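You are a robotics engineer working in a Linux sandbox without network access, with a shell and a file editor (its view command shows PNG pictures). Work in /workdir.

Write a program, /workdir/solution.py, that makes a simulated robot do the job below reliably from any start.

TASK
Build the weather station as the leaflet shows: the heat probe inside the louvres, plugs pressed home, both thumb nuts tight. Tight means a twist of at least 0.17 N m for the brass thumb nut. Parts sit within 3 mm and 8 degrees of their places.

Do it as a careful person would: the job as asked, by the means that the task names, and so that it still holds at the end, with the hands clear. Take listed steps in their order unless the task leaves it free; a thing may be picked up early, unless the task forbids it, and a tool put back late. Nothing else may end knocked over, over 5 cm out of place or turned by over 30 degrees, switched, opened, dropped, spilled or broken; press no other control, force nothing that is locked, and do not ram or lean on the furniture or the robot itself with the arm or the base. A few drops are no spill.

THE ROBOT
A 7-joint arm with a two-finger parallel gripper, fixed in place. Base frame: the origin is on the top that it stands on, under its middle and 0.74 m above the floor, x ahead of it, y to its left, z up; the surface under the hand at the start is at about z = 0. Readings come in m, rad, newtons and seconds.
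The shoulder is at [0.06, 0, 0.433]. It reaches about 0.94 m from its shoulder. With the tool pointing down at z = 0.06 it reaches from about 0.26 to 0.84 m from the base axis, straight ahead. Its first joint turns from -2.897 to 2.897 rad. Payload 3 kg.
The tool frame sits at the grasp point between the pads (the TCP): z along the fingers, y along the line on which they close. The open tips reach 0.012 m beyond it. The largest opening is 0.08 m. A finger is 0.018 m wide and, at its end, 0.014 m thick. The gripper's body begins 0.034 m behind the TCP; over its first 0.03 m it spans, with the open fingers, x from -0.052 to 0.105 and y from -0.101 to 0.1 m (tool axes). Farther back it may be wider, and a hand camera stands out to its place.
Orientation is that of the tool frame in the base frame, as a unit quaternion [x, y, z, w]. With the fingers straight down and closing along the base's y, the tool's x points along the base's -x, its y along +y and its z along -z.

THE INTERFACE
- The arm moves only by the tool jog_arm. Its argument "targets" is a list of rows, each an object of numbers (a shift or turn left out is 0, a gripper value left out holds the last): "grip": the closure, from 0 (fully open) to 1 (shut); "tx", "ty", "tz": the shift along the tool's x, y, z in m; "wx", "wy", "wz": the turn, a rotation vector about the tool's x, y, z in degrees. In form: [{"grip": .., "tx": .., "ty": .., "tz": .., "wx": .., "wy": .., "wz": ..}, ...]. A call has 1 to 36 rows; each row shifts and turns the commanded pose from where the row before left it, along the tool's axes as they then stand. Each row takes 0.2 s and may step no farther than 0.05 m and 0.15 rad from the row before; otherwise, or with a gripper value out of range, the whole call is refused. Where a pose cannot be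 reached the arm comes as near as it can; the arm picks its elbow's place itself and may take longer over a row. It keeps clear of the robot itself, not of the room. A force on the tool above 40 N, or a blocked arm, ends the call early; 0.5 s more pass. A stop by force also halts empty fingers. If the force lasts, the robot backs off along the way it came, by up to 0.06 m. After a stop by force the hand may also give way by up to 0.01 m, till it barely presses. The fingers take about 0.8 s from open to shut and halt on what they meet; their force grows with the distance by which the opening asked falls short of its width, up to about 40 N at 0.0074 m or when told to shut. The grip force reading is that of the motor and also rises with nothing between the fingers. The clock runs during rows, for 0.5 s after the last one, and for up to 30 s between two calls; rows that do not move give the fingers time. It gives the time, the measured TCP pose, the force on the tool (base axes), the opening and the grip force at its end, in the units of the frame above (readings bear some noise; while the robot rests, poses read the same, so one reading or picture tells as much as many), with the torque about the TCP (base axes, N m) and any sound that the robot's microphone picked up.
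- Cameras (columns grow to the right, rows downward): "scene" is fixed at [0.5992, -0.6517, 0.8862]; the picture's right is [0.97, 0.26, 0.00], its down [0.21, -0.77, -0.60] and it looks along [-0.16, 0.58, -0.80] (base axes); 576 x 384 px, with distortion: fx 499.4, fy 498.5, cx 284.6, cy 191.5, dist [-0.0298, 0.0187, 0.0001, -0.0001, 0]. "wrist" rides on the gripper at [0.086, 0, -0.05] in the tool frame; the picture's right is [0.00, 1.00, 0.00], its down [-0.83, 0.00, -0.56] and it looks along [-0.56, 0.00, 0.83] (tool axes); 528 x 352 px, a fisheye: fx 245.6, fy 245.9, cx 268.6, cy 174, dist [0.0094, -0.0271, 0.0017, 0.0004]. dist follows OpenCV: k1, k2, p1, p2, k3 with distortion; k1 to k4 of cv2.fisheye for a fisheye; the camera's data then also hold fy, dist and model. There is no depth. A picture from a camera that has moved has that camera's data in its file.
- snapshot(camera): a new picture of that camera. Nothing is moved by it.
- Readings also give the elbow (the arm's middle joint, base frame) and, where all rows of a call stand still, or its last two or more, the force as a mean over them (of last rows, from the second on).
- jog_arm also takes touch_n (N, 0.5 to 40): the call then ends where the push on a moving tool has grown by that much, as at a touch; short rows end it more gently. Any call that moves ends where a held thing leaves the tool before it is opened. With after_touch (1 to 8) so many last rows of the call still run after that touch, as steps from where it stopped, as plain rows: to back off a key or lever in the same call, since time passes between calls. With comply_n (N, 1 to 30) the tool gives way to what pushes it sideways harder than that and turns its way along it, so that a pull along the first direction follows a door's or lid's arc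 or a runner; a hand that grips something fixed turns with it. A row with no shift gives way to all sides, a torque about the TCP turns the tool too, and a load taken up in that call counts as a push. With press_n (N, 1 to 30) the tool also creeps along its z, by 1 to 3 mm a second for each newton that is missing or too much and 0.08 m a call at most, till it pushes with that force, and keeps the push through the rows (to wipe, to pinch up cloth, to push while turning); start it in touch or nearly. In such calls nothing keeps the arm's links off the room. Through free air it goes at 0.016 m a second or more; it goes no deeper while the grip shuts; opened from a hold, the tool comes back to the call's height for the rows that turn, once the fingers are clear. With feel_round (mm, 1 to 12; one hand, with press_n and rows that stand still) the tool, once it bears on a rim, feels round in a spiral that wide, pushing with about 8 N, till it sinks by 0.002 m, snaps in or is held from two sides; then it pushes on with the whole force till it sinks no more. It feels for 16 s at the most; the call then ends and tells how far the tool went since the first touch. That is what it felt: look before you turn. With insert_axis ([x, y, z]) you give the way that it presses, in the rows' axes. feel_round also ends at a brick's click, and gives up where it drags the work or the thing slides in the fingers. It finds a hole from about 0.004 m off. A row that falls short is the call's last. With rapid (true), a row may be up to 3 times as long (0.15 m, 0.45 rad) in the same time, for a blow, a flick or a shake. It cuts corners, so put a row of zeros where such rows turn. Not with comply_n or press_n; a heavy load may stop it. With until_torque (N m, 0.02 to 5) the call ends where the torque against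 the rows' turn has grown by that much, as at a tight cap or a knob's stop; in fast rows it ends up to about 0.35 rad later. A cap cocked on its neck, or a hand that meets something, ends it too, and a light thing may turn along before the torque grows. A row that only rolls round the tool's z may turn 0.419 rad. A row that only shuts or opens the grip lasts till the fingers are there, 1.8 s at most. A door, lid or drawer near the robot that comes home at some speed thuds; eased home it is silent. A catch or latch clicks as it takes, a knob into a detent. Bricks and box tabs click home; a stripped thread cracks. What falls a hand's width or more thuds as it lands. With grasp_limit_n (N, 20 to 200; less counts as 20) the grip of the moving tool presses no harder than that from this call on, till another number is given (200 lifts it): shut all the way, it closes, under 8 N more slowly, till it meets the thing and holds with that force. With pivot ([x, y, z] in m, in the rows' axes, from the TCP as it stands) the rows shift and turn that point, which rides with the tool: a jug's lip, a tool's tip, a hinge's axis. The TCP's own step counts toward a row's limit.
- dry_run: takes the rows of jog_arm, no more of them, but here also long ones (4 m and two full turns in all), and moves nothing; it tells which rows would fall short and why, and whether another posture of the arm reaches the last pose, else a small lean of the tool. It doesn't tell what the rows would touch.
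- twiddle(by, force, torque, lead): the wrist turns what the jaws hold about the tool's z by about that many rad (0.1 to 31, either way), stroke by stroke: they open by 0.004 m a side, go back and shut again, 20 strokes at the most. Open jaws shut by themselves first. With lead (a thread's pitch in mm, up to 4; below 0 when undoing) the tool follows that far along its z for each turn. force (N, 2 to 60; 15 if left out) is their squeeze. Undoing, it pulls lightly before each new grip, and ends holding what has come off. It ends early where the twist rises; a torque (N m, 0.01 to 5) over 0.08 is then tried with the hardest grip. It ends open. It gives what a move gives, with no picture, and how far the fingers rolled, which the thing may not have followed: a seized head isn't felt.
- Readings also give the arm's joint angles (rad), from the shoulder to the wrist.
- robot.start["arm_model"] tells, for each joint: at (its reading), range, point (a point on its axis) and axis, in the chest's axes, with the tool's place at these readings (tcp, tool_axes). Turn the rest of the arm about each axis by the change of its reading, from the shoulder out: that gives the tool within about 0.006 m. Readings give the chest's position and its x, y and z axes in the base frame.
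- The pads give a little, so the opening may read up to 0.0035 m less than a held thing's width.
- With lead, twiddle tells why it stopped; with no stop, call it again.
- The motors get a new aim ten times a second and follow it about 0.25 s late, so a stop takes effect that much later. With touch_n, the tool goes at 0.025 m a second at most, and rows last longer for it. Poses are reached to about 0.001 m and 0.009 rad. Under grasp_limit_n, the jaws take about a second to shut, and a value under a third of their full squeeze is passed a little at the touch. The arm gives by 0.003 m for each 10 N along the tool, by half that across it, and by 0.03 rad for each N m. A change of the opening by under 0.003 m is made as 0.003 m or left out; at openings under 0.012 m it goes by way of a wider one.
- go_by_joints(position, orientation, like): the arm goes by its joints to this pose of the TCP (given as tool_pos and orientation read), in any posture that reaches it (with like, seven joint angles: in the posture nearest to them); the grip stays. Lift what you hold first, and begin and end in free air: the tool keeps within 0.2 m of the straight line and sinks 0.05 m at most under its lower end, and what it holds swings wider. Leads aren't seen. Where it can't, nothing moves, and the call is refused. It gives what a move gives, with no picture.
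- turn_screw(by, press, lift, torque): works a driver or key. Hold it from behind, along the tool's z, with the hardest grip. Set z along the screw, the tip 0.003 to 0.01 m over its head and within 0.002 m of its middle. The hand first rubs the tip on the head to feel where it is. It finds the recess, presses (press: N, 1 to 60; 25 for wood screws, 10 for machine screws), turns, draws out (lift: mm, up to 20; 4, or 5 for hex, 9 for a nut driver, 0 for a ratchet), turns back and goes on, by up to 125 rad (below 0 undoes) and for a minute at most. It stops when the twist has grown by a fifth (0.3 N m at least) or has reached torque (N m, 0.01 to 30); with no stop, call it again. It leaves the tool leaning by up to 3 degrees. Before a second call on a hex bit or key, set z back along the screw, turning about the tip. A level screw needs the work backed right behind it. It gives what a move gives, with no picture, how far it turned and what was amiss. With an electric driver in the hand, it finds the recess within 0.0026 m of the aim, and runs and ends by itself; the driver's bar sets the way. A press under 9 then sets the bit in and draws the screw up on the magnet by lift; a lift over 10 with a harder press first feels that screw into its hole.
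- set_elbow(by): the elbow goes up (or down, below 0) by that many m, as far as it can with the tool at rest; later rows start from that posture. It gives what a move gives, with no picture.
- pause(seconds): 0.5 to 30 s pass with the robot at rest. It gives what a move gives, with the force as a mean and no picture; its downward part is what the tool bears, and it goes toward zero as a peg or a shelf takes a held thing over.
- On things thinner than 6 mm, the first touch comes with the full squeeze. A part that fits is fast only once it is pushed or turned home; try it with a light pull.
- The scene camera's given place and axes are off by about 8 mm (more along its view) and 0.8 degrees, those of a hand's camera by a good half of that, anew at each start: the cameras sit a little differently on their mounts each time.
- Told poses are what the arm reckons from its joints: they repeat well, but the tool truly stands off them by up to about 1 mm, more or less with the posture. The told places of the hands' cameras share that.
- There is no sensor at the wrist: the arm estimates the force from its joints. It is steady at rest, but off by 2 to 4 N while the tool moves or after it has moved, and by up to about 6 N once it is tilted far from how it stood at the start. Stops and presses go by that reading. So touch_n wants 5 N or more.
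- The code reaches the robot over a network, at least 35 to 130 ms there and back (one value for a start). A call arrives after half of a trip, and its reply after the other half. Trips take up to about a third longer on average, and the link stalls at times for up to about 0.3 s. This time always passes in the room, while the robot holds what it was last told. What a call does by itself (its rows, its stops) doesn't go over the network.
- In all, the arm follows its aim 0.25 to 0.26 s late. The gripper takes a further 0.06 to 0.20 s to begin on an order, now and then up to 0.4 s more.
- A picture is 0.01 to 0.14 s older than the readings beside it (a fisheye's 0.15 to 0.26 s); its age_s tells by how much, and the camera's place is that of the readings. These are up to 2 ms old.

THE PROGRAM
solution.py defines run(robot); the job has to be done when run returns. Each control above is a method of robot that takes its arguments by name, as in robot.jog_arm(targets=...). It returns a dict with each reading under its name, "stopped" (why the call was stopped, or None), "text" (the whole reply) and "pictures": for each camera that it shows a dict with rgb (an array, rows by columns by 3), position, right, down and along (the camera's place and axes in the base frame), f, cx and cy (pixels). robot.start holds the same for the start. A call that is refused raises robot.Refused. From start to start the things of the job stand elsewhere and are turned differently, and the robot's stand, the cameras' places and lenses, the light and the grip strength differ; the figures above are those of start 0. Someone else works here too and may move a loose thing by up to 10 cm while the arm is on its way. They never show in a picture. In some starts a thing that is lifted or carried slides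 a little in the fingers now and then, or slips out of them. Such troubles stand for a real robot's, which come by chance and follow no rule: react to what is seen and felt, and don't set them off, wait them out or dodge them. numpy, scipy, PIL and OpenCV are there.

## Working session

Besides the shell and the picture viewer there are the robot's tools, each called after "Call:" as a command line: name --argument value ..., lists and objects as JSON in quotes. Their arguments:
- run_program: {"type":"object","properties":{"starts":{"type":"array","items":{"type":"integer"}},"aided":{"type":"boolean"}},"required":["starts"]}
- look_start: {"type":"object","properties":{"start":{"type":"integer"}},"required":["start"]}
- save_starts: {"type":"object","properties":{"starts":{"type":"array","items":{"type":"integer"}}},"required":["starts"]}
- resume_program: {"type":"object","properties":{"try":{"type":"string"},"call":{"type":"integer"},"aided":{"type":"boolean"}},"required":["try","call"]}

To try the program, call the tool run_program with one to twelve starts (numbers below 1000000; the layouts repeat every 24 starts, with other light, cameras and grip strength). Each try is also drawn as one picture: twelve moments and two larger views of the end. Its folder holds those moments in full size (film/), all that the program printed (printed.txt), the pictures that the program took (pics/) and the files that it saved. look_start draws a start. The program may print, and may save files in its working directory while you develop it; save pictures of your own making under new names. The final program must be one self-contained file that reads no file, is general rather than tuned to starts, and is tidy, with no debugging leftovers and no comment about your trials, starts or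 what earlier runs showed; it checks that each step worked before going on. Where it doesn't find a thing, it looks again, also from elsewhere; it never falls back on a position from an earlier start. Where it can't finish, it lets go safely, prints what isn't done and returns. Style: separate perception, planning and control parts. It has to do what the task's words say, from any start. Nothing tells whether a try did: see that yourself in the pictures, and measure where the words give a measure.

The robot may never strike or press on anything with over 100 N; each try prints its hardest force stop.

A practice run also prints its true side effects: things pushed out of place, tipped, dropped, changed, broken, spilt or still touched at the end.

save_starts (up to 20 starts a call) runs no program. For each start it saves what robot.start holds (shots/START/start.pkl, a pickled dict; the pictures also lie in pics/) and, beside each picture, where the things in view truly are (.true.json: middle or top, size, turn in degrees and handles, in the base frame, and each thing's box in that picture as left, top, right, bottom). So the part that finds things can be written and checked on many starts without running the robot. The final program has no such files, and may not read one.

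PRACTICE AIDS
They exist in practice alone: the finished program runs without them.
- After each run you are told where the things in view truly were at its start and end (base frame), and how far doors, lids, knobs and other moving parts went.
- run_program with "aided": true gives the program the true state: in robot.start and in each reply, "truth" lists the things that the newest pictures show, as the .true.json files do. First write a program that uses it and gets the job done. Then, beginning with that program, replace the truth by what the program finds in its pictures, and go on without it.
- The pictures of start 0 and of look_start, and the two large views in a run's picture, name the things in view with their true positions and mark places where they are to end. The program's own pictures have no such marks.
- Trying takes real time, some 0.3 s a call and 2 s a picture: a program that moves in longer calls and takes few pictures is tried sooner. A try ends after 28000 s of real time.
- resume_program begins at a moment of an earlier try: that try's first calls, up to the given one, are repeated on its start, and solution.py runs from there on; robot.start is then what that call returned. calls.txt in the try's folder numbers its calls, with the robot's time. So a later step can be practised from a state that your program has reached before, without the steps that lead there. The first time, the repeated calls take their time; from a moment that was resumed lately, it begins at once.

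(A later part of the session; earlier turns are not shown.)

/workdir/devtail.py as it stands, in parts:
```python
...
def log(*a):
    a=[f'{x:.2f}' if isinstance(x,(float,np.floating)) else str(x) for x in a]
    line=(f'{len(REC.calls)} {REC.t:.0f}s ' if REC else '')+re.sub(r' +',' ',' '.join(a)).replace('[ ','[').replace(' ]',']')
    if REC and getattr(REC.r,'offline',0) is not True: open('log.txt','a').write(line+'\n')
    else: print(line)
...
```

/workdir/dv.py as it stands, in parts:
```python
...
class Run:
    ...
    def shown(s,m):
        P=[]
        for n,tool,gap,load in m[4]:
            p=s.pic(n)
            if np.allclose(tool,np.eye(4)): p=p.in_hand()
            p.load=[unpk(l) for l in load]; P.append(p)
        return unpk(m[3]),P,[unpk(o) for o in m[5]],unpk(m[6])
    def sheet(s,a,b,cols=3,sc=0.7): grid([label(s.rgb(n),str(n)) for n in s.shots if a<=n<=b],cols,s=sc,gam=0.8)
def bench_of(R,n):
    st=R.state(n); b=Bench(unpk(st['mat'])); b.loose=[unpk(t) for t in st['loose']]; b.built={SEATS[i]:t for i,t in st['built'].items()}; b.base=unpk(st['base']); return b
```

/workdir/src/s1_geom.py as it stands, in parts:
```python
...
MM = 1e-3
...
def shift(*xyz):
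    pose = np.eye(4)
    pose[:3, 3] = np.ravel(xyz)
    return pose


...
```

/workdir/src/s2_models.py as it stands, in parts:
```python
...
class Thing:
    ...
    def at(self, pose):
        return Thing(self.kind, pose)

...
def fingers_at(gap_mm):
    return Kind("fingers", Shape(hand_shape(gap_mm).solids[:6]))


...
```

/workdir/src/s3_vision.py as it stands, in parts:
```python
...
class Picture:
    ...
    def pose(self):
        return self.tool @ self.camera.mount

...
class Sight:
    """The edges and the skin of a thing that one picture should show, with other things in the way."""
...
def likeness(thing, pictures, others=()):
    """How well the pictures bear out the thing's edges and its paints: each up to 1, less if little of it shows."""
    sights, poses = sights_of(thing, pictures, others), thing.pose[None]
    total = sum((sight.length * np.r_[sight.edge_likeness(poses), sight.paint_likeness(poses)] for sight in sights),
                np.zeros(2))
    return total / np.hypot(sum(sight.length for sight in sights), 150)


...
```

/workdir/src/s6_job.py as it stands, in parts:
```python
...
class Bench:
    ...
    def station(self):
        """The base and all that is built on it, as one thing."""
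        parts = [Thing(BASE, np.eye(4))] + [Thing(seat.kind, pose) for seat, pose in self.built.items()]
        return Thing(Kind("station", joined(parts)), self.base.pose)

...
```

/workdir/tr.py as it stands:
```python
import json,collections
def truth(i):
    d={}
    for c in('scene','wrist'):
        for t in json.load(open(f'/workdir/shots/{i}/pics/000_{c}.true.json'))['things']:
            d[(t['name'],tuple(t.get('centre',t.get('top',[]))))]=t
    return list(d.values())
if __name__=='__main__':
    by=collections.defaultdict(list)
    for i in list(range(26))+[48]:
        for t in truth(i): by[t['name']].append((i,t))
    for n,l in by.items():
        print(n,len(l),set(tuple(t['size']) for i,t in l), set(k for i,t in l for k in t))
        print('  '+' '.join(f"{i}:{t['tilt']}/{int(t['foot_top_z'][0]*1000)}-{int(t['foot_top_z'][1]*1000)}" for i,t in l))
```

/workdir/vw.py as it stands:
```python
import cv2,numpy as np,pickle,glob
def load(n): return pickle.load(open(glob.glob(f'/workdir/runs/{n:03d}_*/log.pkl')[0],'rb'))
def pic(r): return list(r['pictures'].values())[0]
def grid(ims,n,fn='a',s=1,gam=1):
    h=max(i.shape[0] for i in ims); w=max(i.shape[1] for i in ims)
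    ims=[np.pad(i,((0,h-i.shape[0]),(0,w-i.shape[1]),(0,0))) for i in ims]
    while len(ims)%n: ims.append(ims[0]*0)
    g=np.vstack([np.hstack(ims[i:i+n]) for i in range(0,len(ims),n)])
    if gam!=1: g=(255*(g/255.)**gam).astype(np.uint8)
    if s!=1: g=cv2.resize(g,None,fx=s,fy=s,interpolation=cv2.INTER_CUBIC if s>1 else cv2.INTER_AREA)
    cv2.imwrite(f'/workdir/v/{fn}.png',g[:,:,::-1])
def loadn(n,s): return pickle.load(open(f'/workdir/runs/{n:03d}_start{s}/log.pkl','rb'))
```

View /workdir/v/a.png

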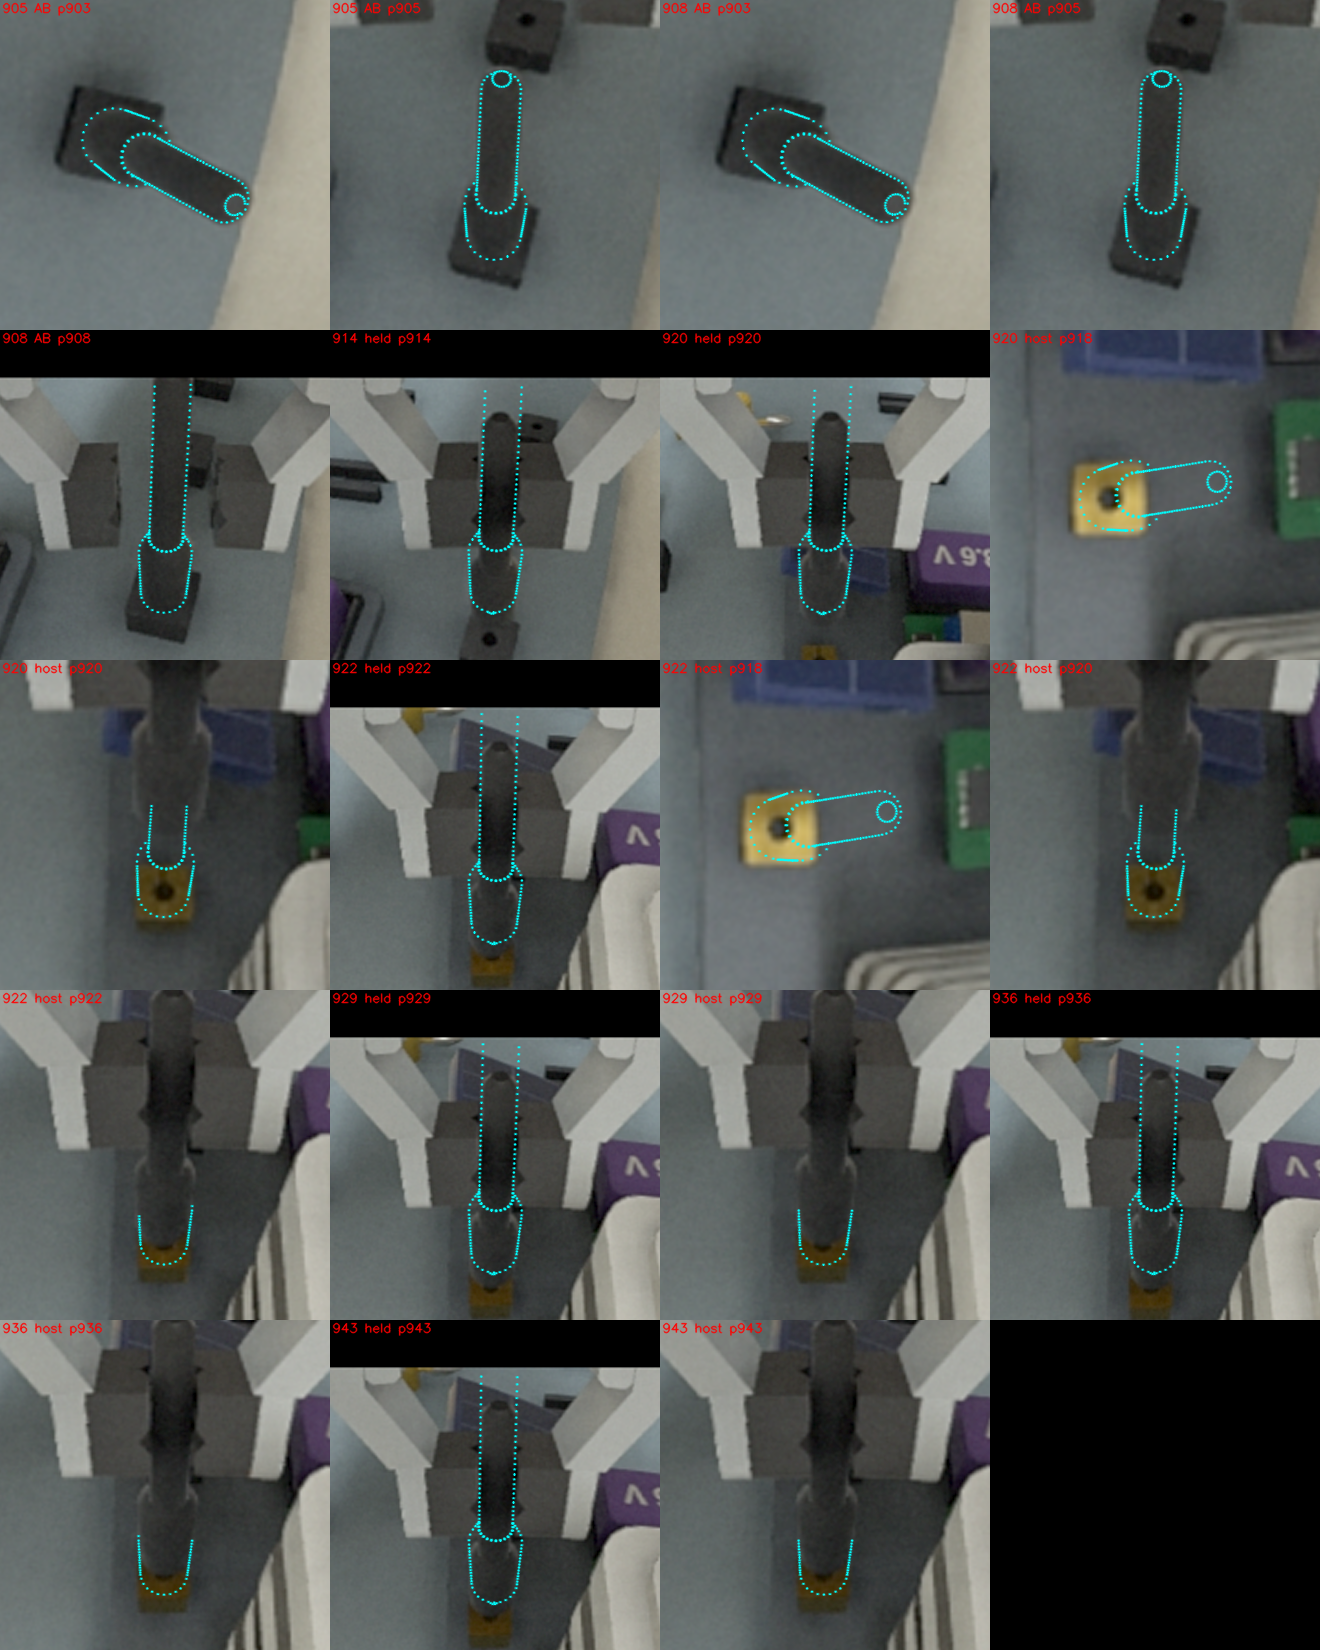

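```bash
cd /workdir && grep -n "^class Sight" -A125 src/s3*.py
```

```text
235:class Sight:
236-    """The edges and the skin of a thing that one picture should show, with other things in the way."""
237-
238-    def __init__(self, thing, picture, others=()):
239-        self.thing, self.picture = thing, picture
240-        others = list(others) + picture.load
241-        eye, centre = picture.pose[:3, 3], thing.centre
242-        self.eye = apply(inverse(thing.pose), eye)
243-        offsets = np.reshape([other.centre - eye for other in others], (-1, 3))
244-        aside = norm(np.cross(offsets, unit(centre - eye)))
245-        self.others = [other for other, gap in zip(others, aside) if gap < other.shape.radius + thing.shape.radius]
246-
247-    def unhidden(self, columns):
248-        room = apply(self.thing.pose, columns[0])
249-        shown = np.flatnonzero(sample(self.picture.usable, self.picture.pixels(room)) > 0.9)
250-        for other in self.others:
251-            back = inverse(other.pose)
252-            shown = shown[~other.shape.hides(apply(back, self.picture.pose[:3, 3]), apply(back, room[shown]))]
253-        return [column[shown] for column in columns]
254-
255-    @cached_property
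256-    def marks(self):
257-        return self.unhidden(self.thing.shape.marks_seen(self.eye))
258-
259-    @cached_property
260-    def patches(self):
261-        return self.unhidden(self.thing.shape.patches_seen(self.eye, 150))
262-
263-    def pixels(self, poses, points):
264-        seen = np.float32(inverse(self.picture.pose) @ poses)
265-        return self.picture.camera.pixels(np.float32(points) @ seen[:, :3, :3].transpose(0, 2, 1) + seen[:, None, :3, 3])
266-
267-    @cached_property
268-    def length(self):
269-        """The length of the edges in view, in pixels."""
270-        points, spans, _ = self.marks
271-        poses = self.thing.pose[None]
272-        return float(norm(self.pixels(poses, points + spans) - self.pixels(poses, points)).sum())
273-
274-    def edge_likeness(self, poses, soft=False):
275-        points, spans, outward = (column[::len(column) // 200 + 1] for column in self.marks)
276-        pixels = self.pixels(poses, points)
277-        stretches = self.pixels(poses, points + spans) - pixels
278-        found = sample(self.picture.soft_edge_map if soft else self.picture.edge_map, pixels)
279-        lengths = norm(stretches) * np.maximum(norm(outward), 0.4)
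280-        return np.einsum("nmi,nmi,nm->n", found, doubled(stretches), lengths) / (lengths.sum(1) + 1)
281-
282-    def paint_likeness(self, poses):
283-        points, paints, weights = self.patches
284-        pixels = self.pixels(poses, points)
285-        return sum((sample(self.picture.paint_map(paint), pixels[:, paints == paint]) @ weights[paints == paint]
286-                    for paint in np.unique(paints)), np.zeros(len(poses))) / (weights.sum() + 0.5)
287-
288-    def edge_misses(self, reach):
289-        """For each mark: how far off the nearest edge is (px), a weight, and how the mark moves across itself.
290-
291-        It moves with the six ways to nudge the pose, with a swelling outline and with bright areas that spread.
292-        """
293-        picture, pose = self.picture, self.thing.pose
294-        points, spans, outward = self.marks
295-        pixels, ahead, *probes = picture.pixels(apply(pose, [points, points + spans] + [
296-            points + 1e-5 * axis for axis in (X, Y, Z)]))
297-        along = unit(ahead - pixels)
298-        across = along[:, ::-1] * [-1, 1]
299-        offsets = np.arange(-reach - 1, reach + 1.1, 0.5)
300-        line = pixels[:, None] + offsets[:, None] * across[:, None]
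301-        profile = sum(sample(picture.sharp, line + side * along[:, None], cv2.INTER_CUBIC) for side in (-1.2, 0, 1.2))
302-        changes = (profile[:, 2:] - profile[:, :-2]) / 3
303-        steps = norm(changes)
304-        before, step, after = steps[:, :-2], steps[:, 1:-1], steps[:, 2:]
305-        appeal = ((step >= before) & (step > after) & (step > 1.5 + picture.grain)) * step / (step + 10)
306-        appeal = appeal * np.exp(-0.5 * (offsets[2:-2] / (0.6 * reach)) ** 2)
307-        best = np.arange(len(points)), appeal.argmax(1)
308-        before, step, after = before[best], step[best], after[best]
309-        misses = offsets[2:-2][best[1]] + np.clip(0.25 * (after - before) / (2 * step - before - after + 1e-6), -1, 1)
310-        weights = (appeal[best] > 0) * step ** 2 / (step ** 2 + 64) * np.minimum(norm(ahead - pixels) / 3, 1)
311-        slopes = np.stack([np.sum((probe - pixels) * across, 1) / 1e-5 for probe in probes], 1)
312-        return misses, weights, np.c_[slopes, np.cross(points - self.thing.shape.centre, slopes),
313-                                      np.sign(np.sum(slopes * outward, 1)), np.sign(changes[:, 1:-1][best].sum(1))]
314-
315-    def equations(self, reach):
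316-        """The normal equations for the nudge that lays the marks on the picture's edges."""
317-        misses, weights, slopes = self.edge_misses(reach)
318-        weighted = slopes * (4 * weights / (1 + (misses / (0.25 * reach)) ** 2))[:, None]
319-        system = weighted.T @ np.c_[slopes, misses]
320-        system -= system[:, 6:8] @ np.linalg.solve(system[6:, 6:8] + np.eye(2) / EDGE_BIAS ** 2, system[6:])
321-        return system[:6, :6], system[:6, 8]
322-
323-
324-def sights_of(thing, pictures, others=()):
325-    sights = [Sight(thing, picture, others) for picture in pictures]
326-    return [sight for sight in sights if sight.length > 15]
327-
328-
329-def likeness(thing, pictures, others=()):
330-    """How well the pictures bear out the thing's edges and its paints: each up to 1, less if little of it shows."""
331-    sights, poses = sights_of(thing, pictures, others), thing.pose[None]
332-    total = sum((sight.length * np.r_[sight.edge_likeness(poses), sight.paint_likeness(poses)] for sight in sights),
333-                np.zeros(2))
334-    return total / np.hypot(sum(sight.length for sight in sights), 150)
335-
336-
337-def doubt(shifts, turns):
338-    """Standard errors of a pose, as a matrix whose columns are independent ways to be wrong."""
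339-    return np.diag(np.r_[np.broadcast_to(shifts, 3) * MM, np.broadcast_to(turns, 3) * DEG])
340-
341-
342-def climb(thing, pictures, spread, others=(), rounds=4, tries=200):
343-    """Shakes a rough pose within the spread and keeps what looks most like the pictures."""
344-    chance, centre = np.random.default_rng(0), thing.shape.centre
345-    for number in range(rounds):
346-        steps = chance.normal(size=(tries, spread.shape[1])) @ spread.T * 0.65 ** number
347-        steps[0] = 0
348-        poses = np.tile(np.eye(4), (tries, 1, 1))
349-        poses[:, :3, :3] = Rotation.from_rotvec(steps[:, 3:]).as_matrix()
350-        poses[:, :3, 3] = centre + steps[:, :3] - poses[:, :3, :3] @ centre
351-        poses = thing.pose @ poses
352-        scores = np.zeros(tries)
353-        for sight in sights_of(thing, pictures, others):
354-            scores += sight.length * (sight.edge_likeness(poses, soft=True) + 0.3 * sight.paint_likeness(poses))
355-        thing = thing.at(poses[scores.argmax()])
356-    return thing
357-
358-
359-def fit(thing, pictures, spread, others=(), reaches=(5, 4, 3, 2, 2), expected=None):
360-    """Lays the thing's edges on those in the pictures, given that it is within the spread of its expected pose."""
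```

```bash
cd /workdir && cat > t90.py <<'EOF'
from dv import *
R=Run(int(sys.argv[1]),int(sys.argv[2])); a,b=int(sys.argv[3]),int(sys.argv[4])
for m in R.shows:
    if a<=m[1]<=b and m[2]=='held':
        t,P,O,H=R.shown(m)
        gap=m[4][0][2]
        fingers=[Thing(fingers_at(round(gap/MM+1)),np.eye(4))]
        out=[]
        for d in range(-12,5):
            tt=t.at(t.pose@shift(Z*d*MM))
            l=likeness(tt,P,fingers)
            out.append(f'{l[0]:.2f}')
        print(m[1],' '.join(out))
EOF
python t90.py 23 162 910 990
```

```text
914 0.39 0.41 0.43 0.39 0.36 0.36 0.35 0.35 0.35 0.34 0.33 0.33 0.32 0.31 0.33 0.34 0.32
920 0.27 0.29 0.33 0.32 0.32 0.30 0.29 0.29 0.27 0.27 0.27 0.26 0.26 0.26 0.27 0.26 0.27
922 0.28 0.29 0.33 0.29 0.31 0.29 0.28 0.26 0.24 0.25 0.25 0.23 0.24 0.22 0.21 0.22 0.23
929 0.26 0.27 0.33 0.28 0.31 0.28 0.28 0.26 0.23 0.24 0.25 0.22 0.24 0.22 0.21 0.23 0.26
936 0.29 0.28 0.30 0.27 0.30 0.29 0.27 0.24 0.24 0.24 0.24 0.24 0.24 0.22 0.22 0.23 0.24
943 0.24 0.25 0.31 0.27 0.28 0.27 0.27 0.24 0.24 0.23 0.24 0.24 0.23 0.22 0.22 0.22 0.23
950 0.27 0.28 0.34 0.33 0.33 0.29 0.29 0.26 0.24 0.25 0.25 0.22 0.23 0.22 0.21 0.22 0.24
956 0.23 0.27 0.28 0.30 0.28 0.27 0.28 0.28 0.25 0.26 0.27 0.26 0.27 0.26 0.25 0.25 0.26
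959 0.23 0.26 0.28 0.32 0.29 0.27 0.28 0.24 0.22 0.23 0.23 0.22 0.24 0.22 0.22 0.22 0.23
965 0.25 0.27 0.29 0.27 0.26 0.28 0.28 0.28 0.24 0.24 0.23 0.24 0.26 0.25 0.25 0.24 0.24
968 0.19 0.22 0.26 0.27 0.28 0.25 0.24 0.23 0.21 0.21 0.23 0.21 0.21 0.20 0.18 0.16 0.19
974 0.19 0.22 0.21 0.26 0.26 0.26 0.29 0.27 0.23 0.23 0.26 0.27 0.27 0.24 0.22 0.19 0.20
977 0.18 0.20 0.21 0.28 0.23 0.21 0.20 0.21 0.18 0.19 0.22 0.24 0.27 0.25 0.22 0.19 0.20
983 0.13 0.14 0.17 0.17 0.16 0.14 0.15 0.15 0.14 0.16 0.15 0.16 0.16 0.16 0.17 0.16 0.16
986 0.17 0.16 0.19 0.22 0.19 0.20 0.17 0.18 0.17 0.18 0.19 0.19 0.18 0.19 0.19 0.19 0.21
```

```bash
cd /workdir && awk '$1>=262 && $1<=372' runs/023_start162/log.txt | cut -c1-150 | awk 'NR<=32 || NR>=70'; grep -n "^class Picture" -A62 src/s3*.py; grep -n "^def follow_station" -A22 src/s3*.py
```

```text
265 502s take cost 2.97 w 56 open 68 lean 27 pitch 30 at [34. 0. 14.]
265 502s seen 1.20 0.87 [0.9 0.7 -1.4 -0.1 3.5 -0.1] 
268 507s seen 1.23 0.87 [-0.1 0.2 -0.7 0.1 -0.2 -0.] 
272 512s shut 55.50
274 514s held [0.89 0.87 0.84 0.84 -0.11 0.04] [0.3 0.4 -0.2 0.4 -0.3 1.]
278 522s held [0.88 0.86 0.83 0.83 -0.12 -0.57] [0.1 -0. -0.2 -0.2 -0. -0.1]
278 522s base 0.14 [0.5 0.1 -0.5 0. -0.1 -0.]
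278 522s base 6 0.14 [0.5 0.1 -0.5 0. -0.1 -0.]
278 522s SETBACK the station is not where it was
284 537s base 8 0.43 [-0.1 -0.5 -0.5 0. -0.1 -0.8]
288 546s held [0.84 0.83 0.79 0.79 -0.1 -0.59] [-0. -0. -0. 0. -0. -0.]
288 546s base 0.12 [0.2 1.3 -0.1 0. -0. 1.]
288 546s base 6 0.12 [0.2 1.3 -0.1 0. -0. 1.]
288 546s SETBACK the station is not where it was
292 552s held [0.86 0.85 0.82 0.82 -0.11 -0.71] [-0. -0. 0.1 -0.1 -0. -0.1]
292 552s base 0.15 [0.6 1.3 -0.2 0. -0. 1.1]
292 552s base 6 0.15 [0.6 1.3 -0.2 0. -0. 1.1]
292 552s SETBACK the station is not where it was
298 566s base 8 0.43 [0.1 0.4 0.2 -0. 0. 0.5]
302 575s held [0.72 0.81 0.78 0.78 -0.07 -0.62] [-1.2 -0.1 1.7 -0.1 -3. -0.3]
302 575s base 0.17 [0.1 0.1 -0.2 0.1 -0. -0.2]
302 575s base 6 0.17 [0.1 0.1 -0.2 0.1 -0. -0.2]
302 575s SETBACK the station is not where it was
306 581s held [0.82 0.81 0.78 0.78 -0.07 -0.49] [0.1 -0. -0. -0.1 -0.2 -0.1]
306 581s base 0.14 [-0.5 2.1 -0.4 0.1 -0. 1.3]
306 581s base 6 0.14 [-0.5 2.1 -0.4 0.1 -0. 1.3]
306 581s SETBACK the station is not where it was
308 586s elbow [0.62 0.24 -0.81 2.19 0.15 1.3 -0.13] [0.202, 0.0281, 0.726]
309 587s elbow [0.62 0.24 -0.81 2.19 0.15 1.3 -0.13] [0.202, 0.0281, 0.726] [-0. 0. 0.1 0. 0. 0.]
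311 591s elbow [0.65 -0.06 -0.85 2.59 0.23 0.8 0.65] [0.1247, -0.0281, 0.7519]
312 592s elbow [0.65 -0.06 -0.85 2.59 0.23 0.8 0.65] [0.1247, -0.0281, 0.7519] [0. 0. 0. 0. 0. 0.]
314 597s base 8 0.48 [-0. 0.3 -0.1 0. -0. 0.]
371 712s poke [-0.44 0.36 65.68] 0.16
371 712s poke [-0.44 0.36 65.68] 0.16
372 716s poke [-0.08 0.57 -0.56] 0.23
94:class Picture:
95-    """One picture, taken with the tool in this pose, and the maps of colours and edges that are drawn from it."""
96-
97-    def __init__(self, camera, data, tool, gap, mat=None, held=None):
98-        self.camera, self.data, self.rgb, self.tool, self.gap, self.mat = camera, data, data["rgb"], tool, gap, mat
99-        self.load = [held.at(self.tool @ held.pose)] if held else []
100-        self.paint_maps = {}
101-
102-    def renewed(self, mat):
103-        """The picture as it is read with the camera's latest data and with the mat in this place."""
104-        return Picture(self.camera, self.data, self.tool, self.gap, mat)
105-
106-    def in_hand(self):
107-        """The picture in the tool's frame, where the fingers and what they hold stand still."""
108-        picture = self.renewed(self.mat.at(inverse(self.tool) @ self.mat.pose))
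109-        picture.tool, picture.usable = np.eye(4), self.camera.field
110-        return picture
111-
112-    @property
113-    def pose(self):
114-        return self.tool @ self.camera.mount
115-
116-    def pixels(self, points):
117-        return self.camera.pixels(apply(inverse(self.pose).astype(points.dtype), points))
118-
119-    def covered(self, shape, pose):
120-        """A mask of the pixels that a shape in this pose fills."""
121-        view, rays = inverse(pose) @ self.pose, self.camera.rays[1::3, 1::3]
122-        hidden = shape.hides(view[:3, 3], apply(view, 2 * rays.reshape(-1, 3)))
123-        return cv2.resize(np.uint8(hidden).reshape(rays.shape[:2]), tuple(self.camera.size)) > 0
124-
125-    @cached_property
126-    def usable(self):
127-        """1 where the picture shows the room, 0 on the robot and outside the lens's circle."""
128-        hand = Shape(hand_shape(round(self.gap / MM)).solids[:7])
129-        robot = self.covered(STAND.shape, np.eye(4)) | self.covered(hand, self.tool)
130-        return self.camera.field * cv2.erode(np.uint8(~robot), np.ones((7, 7)))
131-
132-    @cached_property
133-    def sharp(self):
134-        return blurred(self.rgb, 0.6)
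135-
136-    @cached_property
137-    def grain(self):
138-        """The usual step between neighbouring pixels where there is no edge."""
139-        return max(np.median(norm(self.sharp[:, 1:] - self.sharp[:, :-1])[self.usable[:, 1:] > 0]), 1.0)
140-
141-    @cached_property
142-    def edge_map(self):
143-        """The doubled direction of the edge at each pixel, as long as the edge is distinct."""
144-        smooth = blurred(self.rgb, 0.9)
145-        right, down = (cv2.Sobel(smooth, -1, *order, scale=1 / 8) for order in ((1, 0), (0, 1)))
146-        rr, rd, dd = (np.einsum("ijk,ijk->ij", a, b) for a, b in ((right, right), (right, down), (down, down)))
147-        scale = np.maximum(rr + dd, 0.5 * cv2.dilate(rr + dd, np.ones((3, 3)))) + 6 + self.grain ** 2
148-        return np.stack([dd - rr, -2 * rd], -1) * (self.usable / scale)[..., None]
149-
150-    @cached_property
151-    def soft_edge_map(self):
152-        return blurred(self.edge_map, 1.6)
153-
154-    def grounds(self):
155-        """Masks of where the mat and the table would show if nothing lay on them."""
156-        pose = np.float32(inverse(self.mat.pose) @ self.pose)
673:def follow_station(station, pictures, others, roam):
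674-    """The station where the pictures show it, or None.  It stands level, and may have slid by about so many mm."""
675-    level = shift(*station.pose[:2, 3], (pictures[0].mat.pose @ BASE_ON_MAT)[2, 3]) @ turn(Z * heading_of(station.pose))
676-    guesses = [station.at(level)]
677-    if roam:
678-        spread = doubt((roam, roam, 0.3), (0.01, 0.01, min(roam, 12)))
679-        guesses.append(climb(guesses[0], pictures, spread, others, rounds=8, tries=150 * roam))
680-    finds = [fit(guess, pictures, doubt((3, 3, 0.8), (0.12, 0.12, 1.5)), others, (7, 5, 4, 3, 2, 2)) for guess in guesses]
681-    score, seen = max(((likeness(seen, pictures, others)[0], seen) for seen in finds), key=lambda entry: entry[0])
682-    log("base", *[roam] * (roam > 0), score, mmdeg(station, seen))  #DEV
683-    return seen if score > 0.33 else None
684-
685-
686-def find(kind, ballot, others, groups=("upright", "stable", "leaning")):
687-    """The best match in the ballot for a part of this kind, and its merit; plainer ways to lie are preferred."""
688-    rough, finds, mat = [], [(0, None)], ballot.pictures[0].mat
689-    for holder in HOLDERS_FOR.get(kind, ()):
690-        guess = Thing(kind, mat.pose @ holder)
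691-        pictures = nearest_pictures(guess, ballot.pictures)
692-        if pictures:
693-            thing = fit(guess, pictures, doubt((1, 1, 0.3), (0.1, 0.1, 1)), others, (3, 2, 2))
694-            if merit(thing, pictures, others) > SURE:
695-                return merit(thing, pictures, others), thing
```

```bash
cd /workdir && python - <<'EOF'
from dv import *
R=Run(23,162); R.sheet(274,296,3,0.8)
EOF
```

```text
(no output)
```

View /workdir/v/a.png

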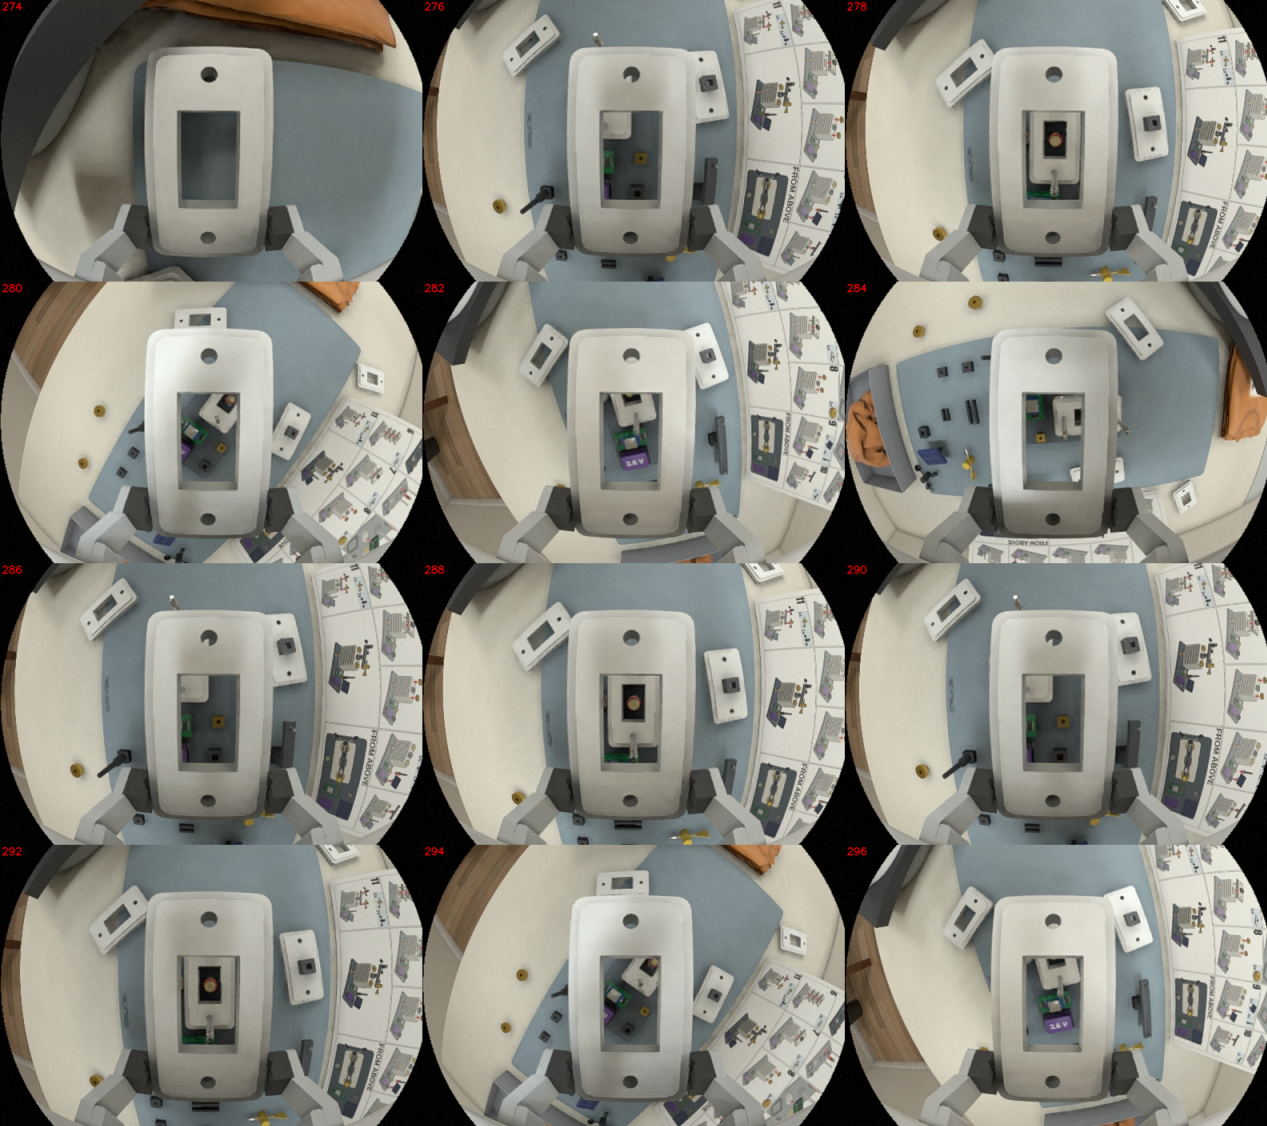

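```bash
cd /workdir && cat > t91.py <<'EOF'
from dv import *
from multiprocessing import Pool
def one(a):
    run,st=a; R=Run(run,st); out=[]
    logs={}
    for l in open(R.dir+'/log.txt'):
        w=l.split()
        if len(w)>3 and w[2]=='base' and w[3].startswith('0.') and int(w[0]) not in logs: logs[int(w[0])]=w[3]
    for m in R.shows:
        if m[2]=='host' and len(m[4])==2:
            t,P,O,H=R.shown(m); b=bench_of(R,m[1])
            L=[Sight(b.station(),p).length for p in P]
            if L[0]<700: out.append(f'{m[1]}:{t.kind.name.split()[-1]} {L[0]:.0f}+{L[1]:.0f} s{logs.get(m[1])}')
    return f'{run} {st} '+' | '.join(out)
jobs=[(int(d.split('/')[-1][:3]),int(d.split('start')[-1])) for d in sorted(glob.glob('runs/02[13]_*')) if os.path.exists(d+'/rec.pkl')]
with Pool(3) as p:
    for r in p.imap(one,jobs): print(r[:420])
EOF
time python t91.py
```

```text
21 147 311:louvre 322+0 s0.67
21 149 
21 150 284:louvre 574+106 s0.73
21 153 643:panel 0+0 sNone
21 154 261:louvre 361+0 s0.62
21 163 
21 165 310:louvre 242+0 s0.59
21 166 
21 167 
21 168 
23 152 413:louvre 437+89 s0.64 | 488:nut 593+1550 s0.70
23 155 
23 156 
23 157 
23 158 310:louvre 394+0 s0.56
23 159 
23 160 309:louvre 182+0 s0.52
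23 162 365:louvre 196+137 s0.37
23 164 
23 173 695:panel 0+0 sNone
real	0m23.281s
user	0m41.035s
sys	0m3.861s
```

```bash
cd /workdir && awk '$1>=395 && $1<=600' runs/023_start162/log.txt | cut -c1-170 | awk 'NR<=26 || NR>=62' | head -70; cat t85.py
```

```text
398 762s poke [-0.35 0.06 50.57] 0.02
398 762s poke [-0.35 0.06 50.57] 0.02
399 764s poke [-0.86 0.01 23.34] 0.12
402 767s base 0.68 [0.1 -0.7 -0.3 0.1 -0.1 -0.]
402 767s after 0.72 [-0.2 0. -0.2 0.1 0.2 -0.] 
402 767s ===== 9 screen louvre real 1588 cpu 136
402 767s plan 8
406 786s SETBACK there is no way to it
406 786s plan 8
412 806s SETBACK there is no way to it
418 820s base 8 0.64 [0.2 0.3 -0. 0. 0. 0.1]
418 820s plan 8
420 833s escape [0.41 0.26 0.15] [0.98 0.3 -0.28 2.6 0.32 0.27 1.88]
424 846s escape [0.41 0.26 0.15] [0.81 0.3 -0.13 2.6 0.16 0.25 2.]
428 859s escape [0.41 0.26 0.15] [0.8 0.29 -0.13 2.6 0.16 0.26 2.]
430 864s SETBACK there is no way to it
430 864s plan 8
432 876s escape [0.41 0.26 0.15] [0.81 0.3 -0.14 2.6 0.15 0.24 2.01]
436 890s escape [0.4 0.26 0.15] [0.79 0.29 -0.12 2.61 0.15 0.26 2.]
440 903s escape [0.41 0.26 0.15] [0.81 0.3 -0.13 2.6 0.15 0.25 2.]
442 908s SETBACK there is no way to it
448 921s base 8 0.63 [-0. -0.2 0.3 -0. 0. 0.]
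448 921s plan 8
450 934s escape [0.41 0.26 0.15] [0.89 0.29 -0.2 2.61 0.23 0.25 1.94]
454 947s escape [0.41 0.26 0.15] [0.8 0.3 -0.13 2.6 0.17 0.24 1.99]
458 960s escape [0.41 0.26 0.15] [0.8 0.29 -0.13 2.61 0.15 0.25 2.]
562 1300s plan 8
564 1312s escape [0.41 0.26 0.15] [0.8 0.3 -0.13 2.6 0.17 0.25 1.98]
568 1325s escape [0.41 0.26 0.15] [0.79 0.29 -0.13 2.61 0.15 0.26 2.]
572 1338s escape [0.41 0.26 0.15] [0.8 0.3 -0.13 2.6 0.15 0.25 1.99]
574 1343s SETBACK there is no way to it
580 1356s base 8 0.62 [0.1 0.1 0.2 0. 0. -0.]
592 1377s find 0.66 screen louvre 0.71 
592 1377s plan 2
594 1398s take cost 6.36 w 29 open 43 lean 0 pitch 0 at [-36. 0. 13.]
594 1398s seen 0.80 0.67 [1.3 -0.4 -1.6 -0.4 -0.2 -0.3] 
597 1403s seen 0.82 0.70 [-0. -0. -0.1 0.2 0. -0.] 
from fake import *
import dv
Q=Run(21,149); R=Fake(5); b=bench_of(Q,253); r=Q.reading(253); R.T=R.A=toolof(r); R.q=np.array([r['joint angles']]); R.gap=r['finger_gap']
part=min(b.loose,key=lambda t:norm(t.centre[:2]-R.T[:2,3])); b.loose.remove(part); held=part.at(inverse(toolof(Q.reading(251)))@part.pose)
B=Builder(R); B.scout.bench=b; B.arm.reading=R.reply(); B.arm.held=held; t=time.time()
print(B.scout.go(shift(.493,.314,.223)@DOWN),B.arm.joints,time.time()-t)
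```

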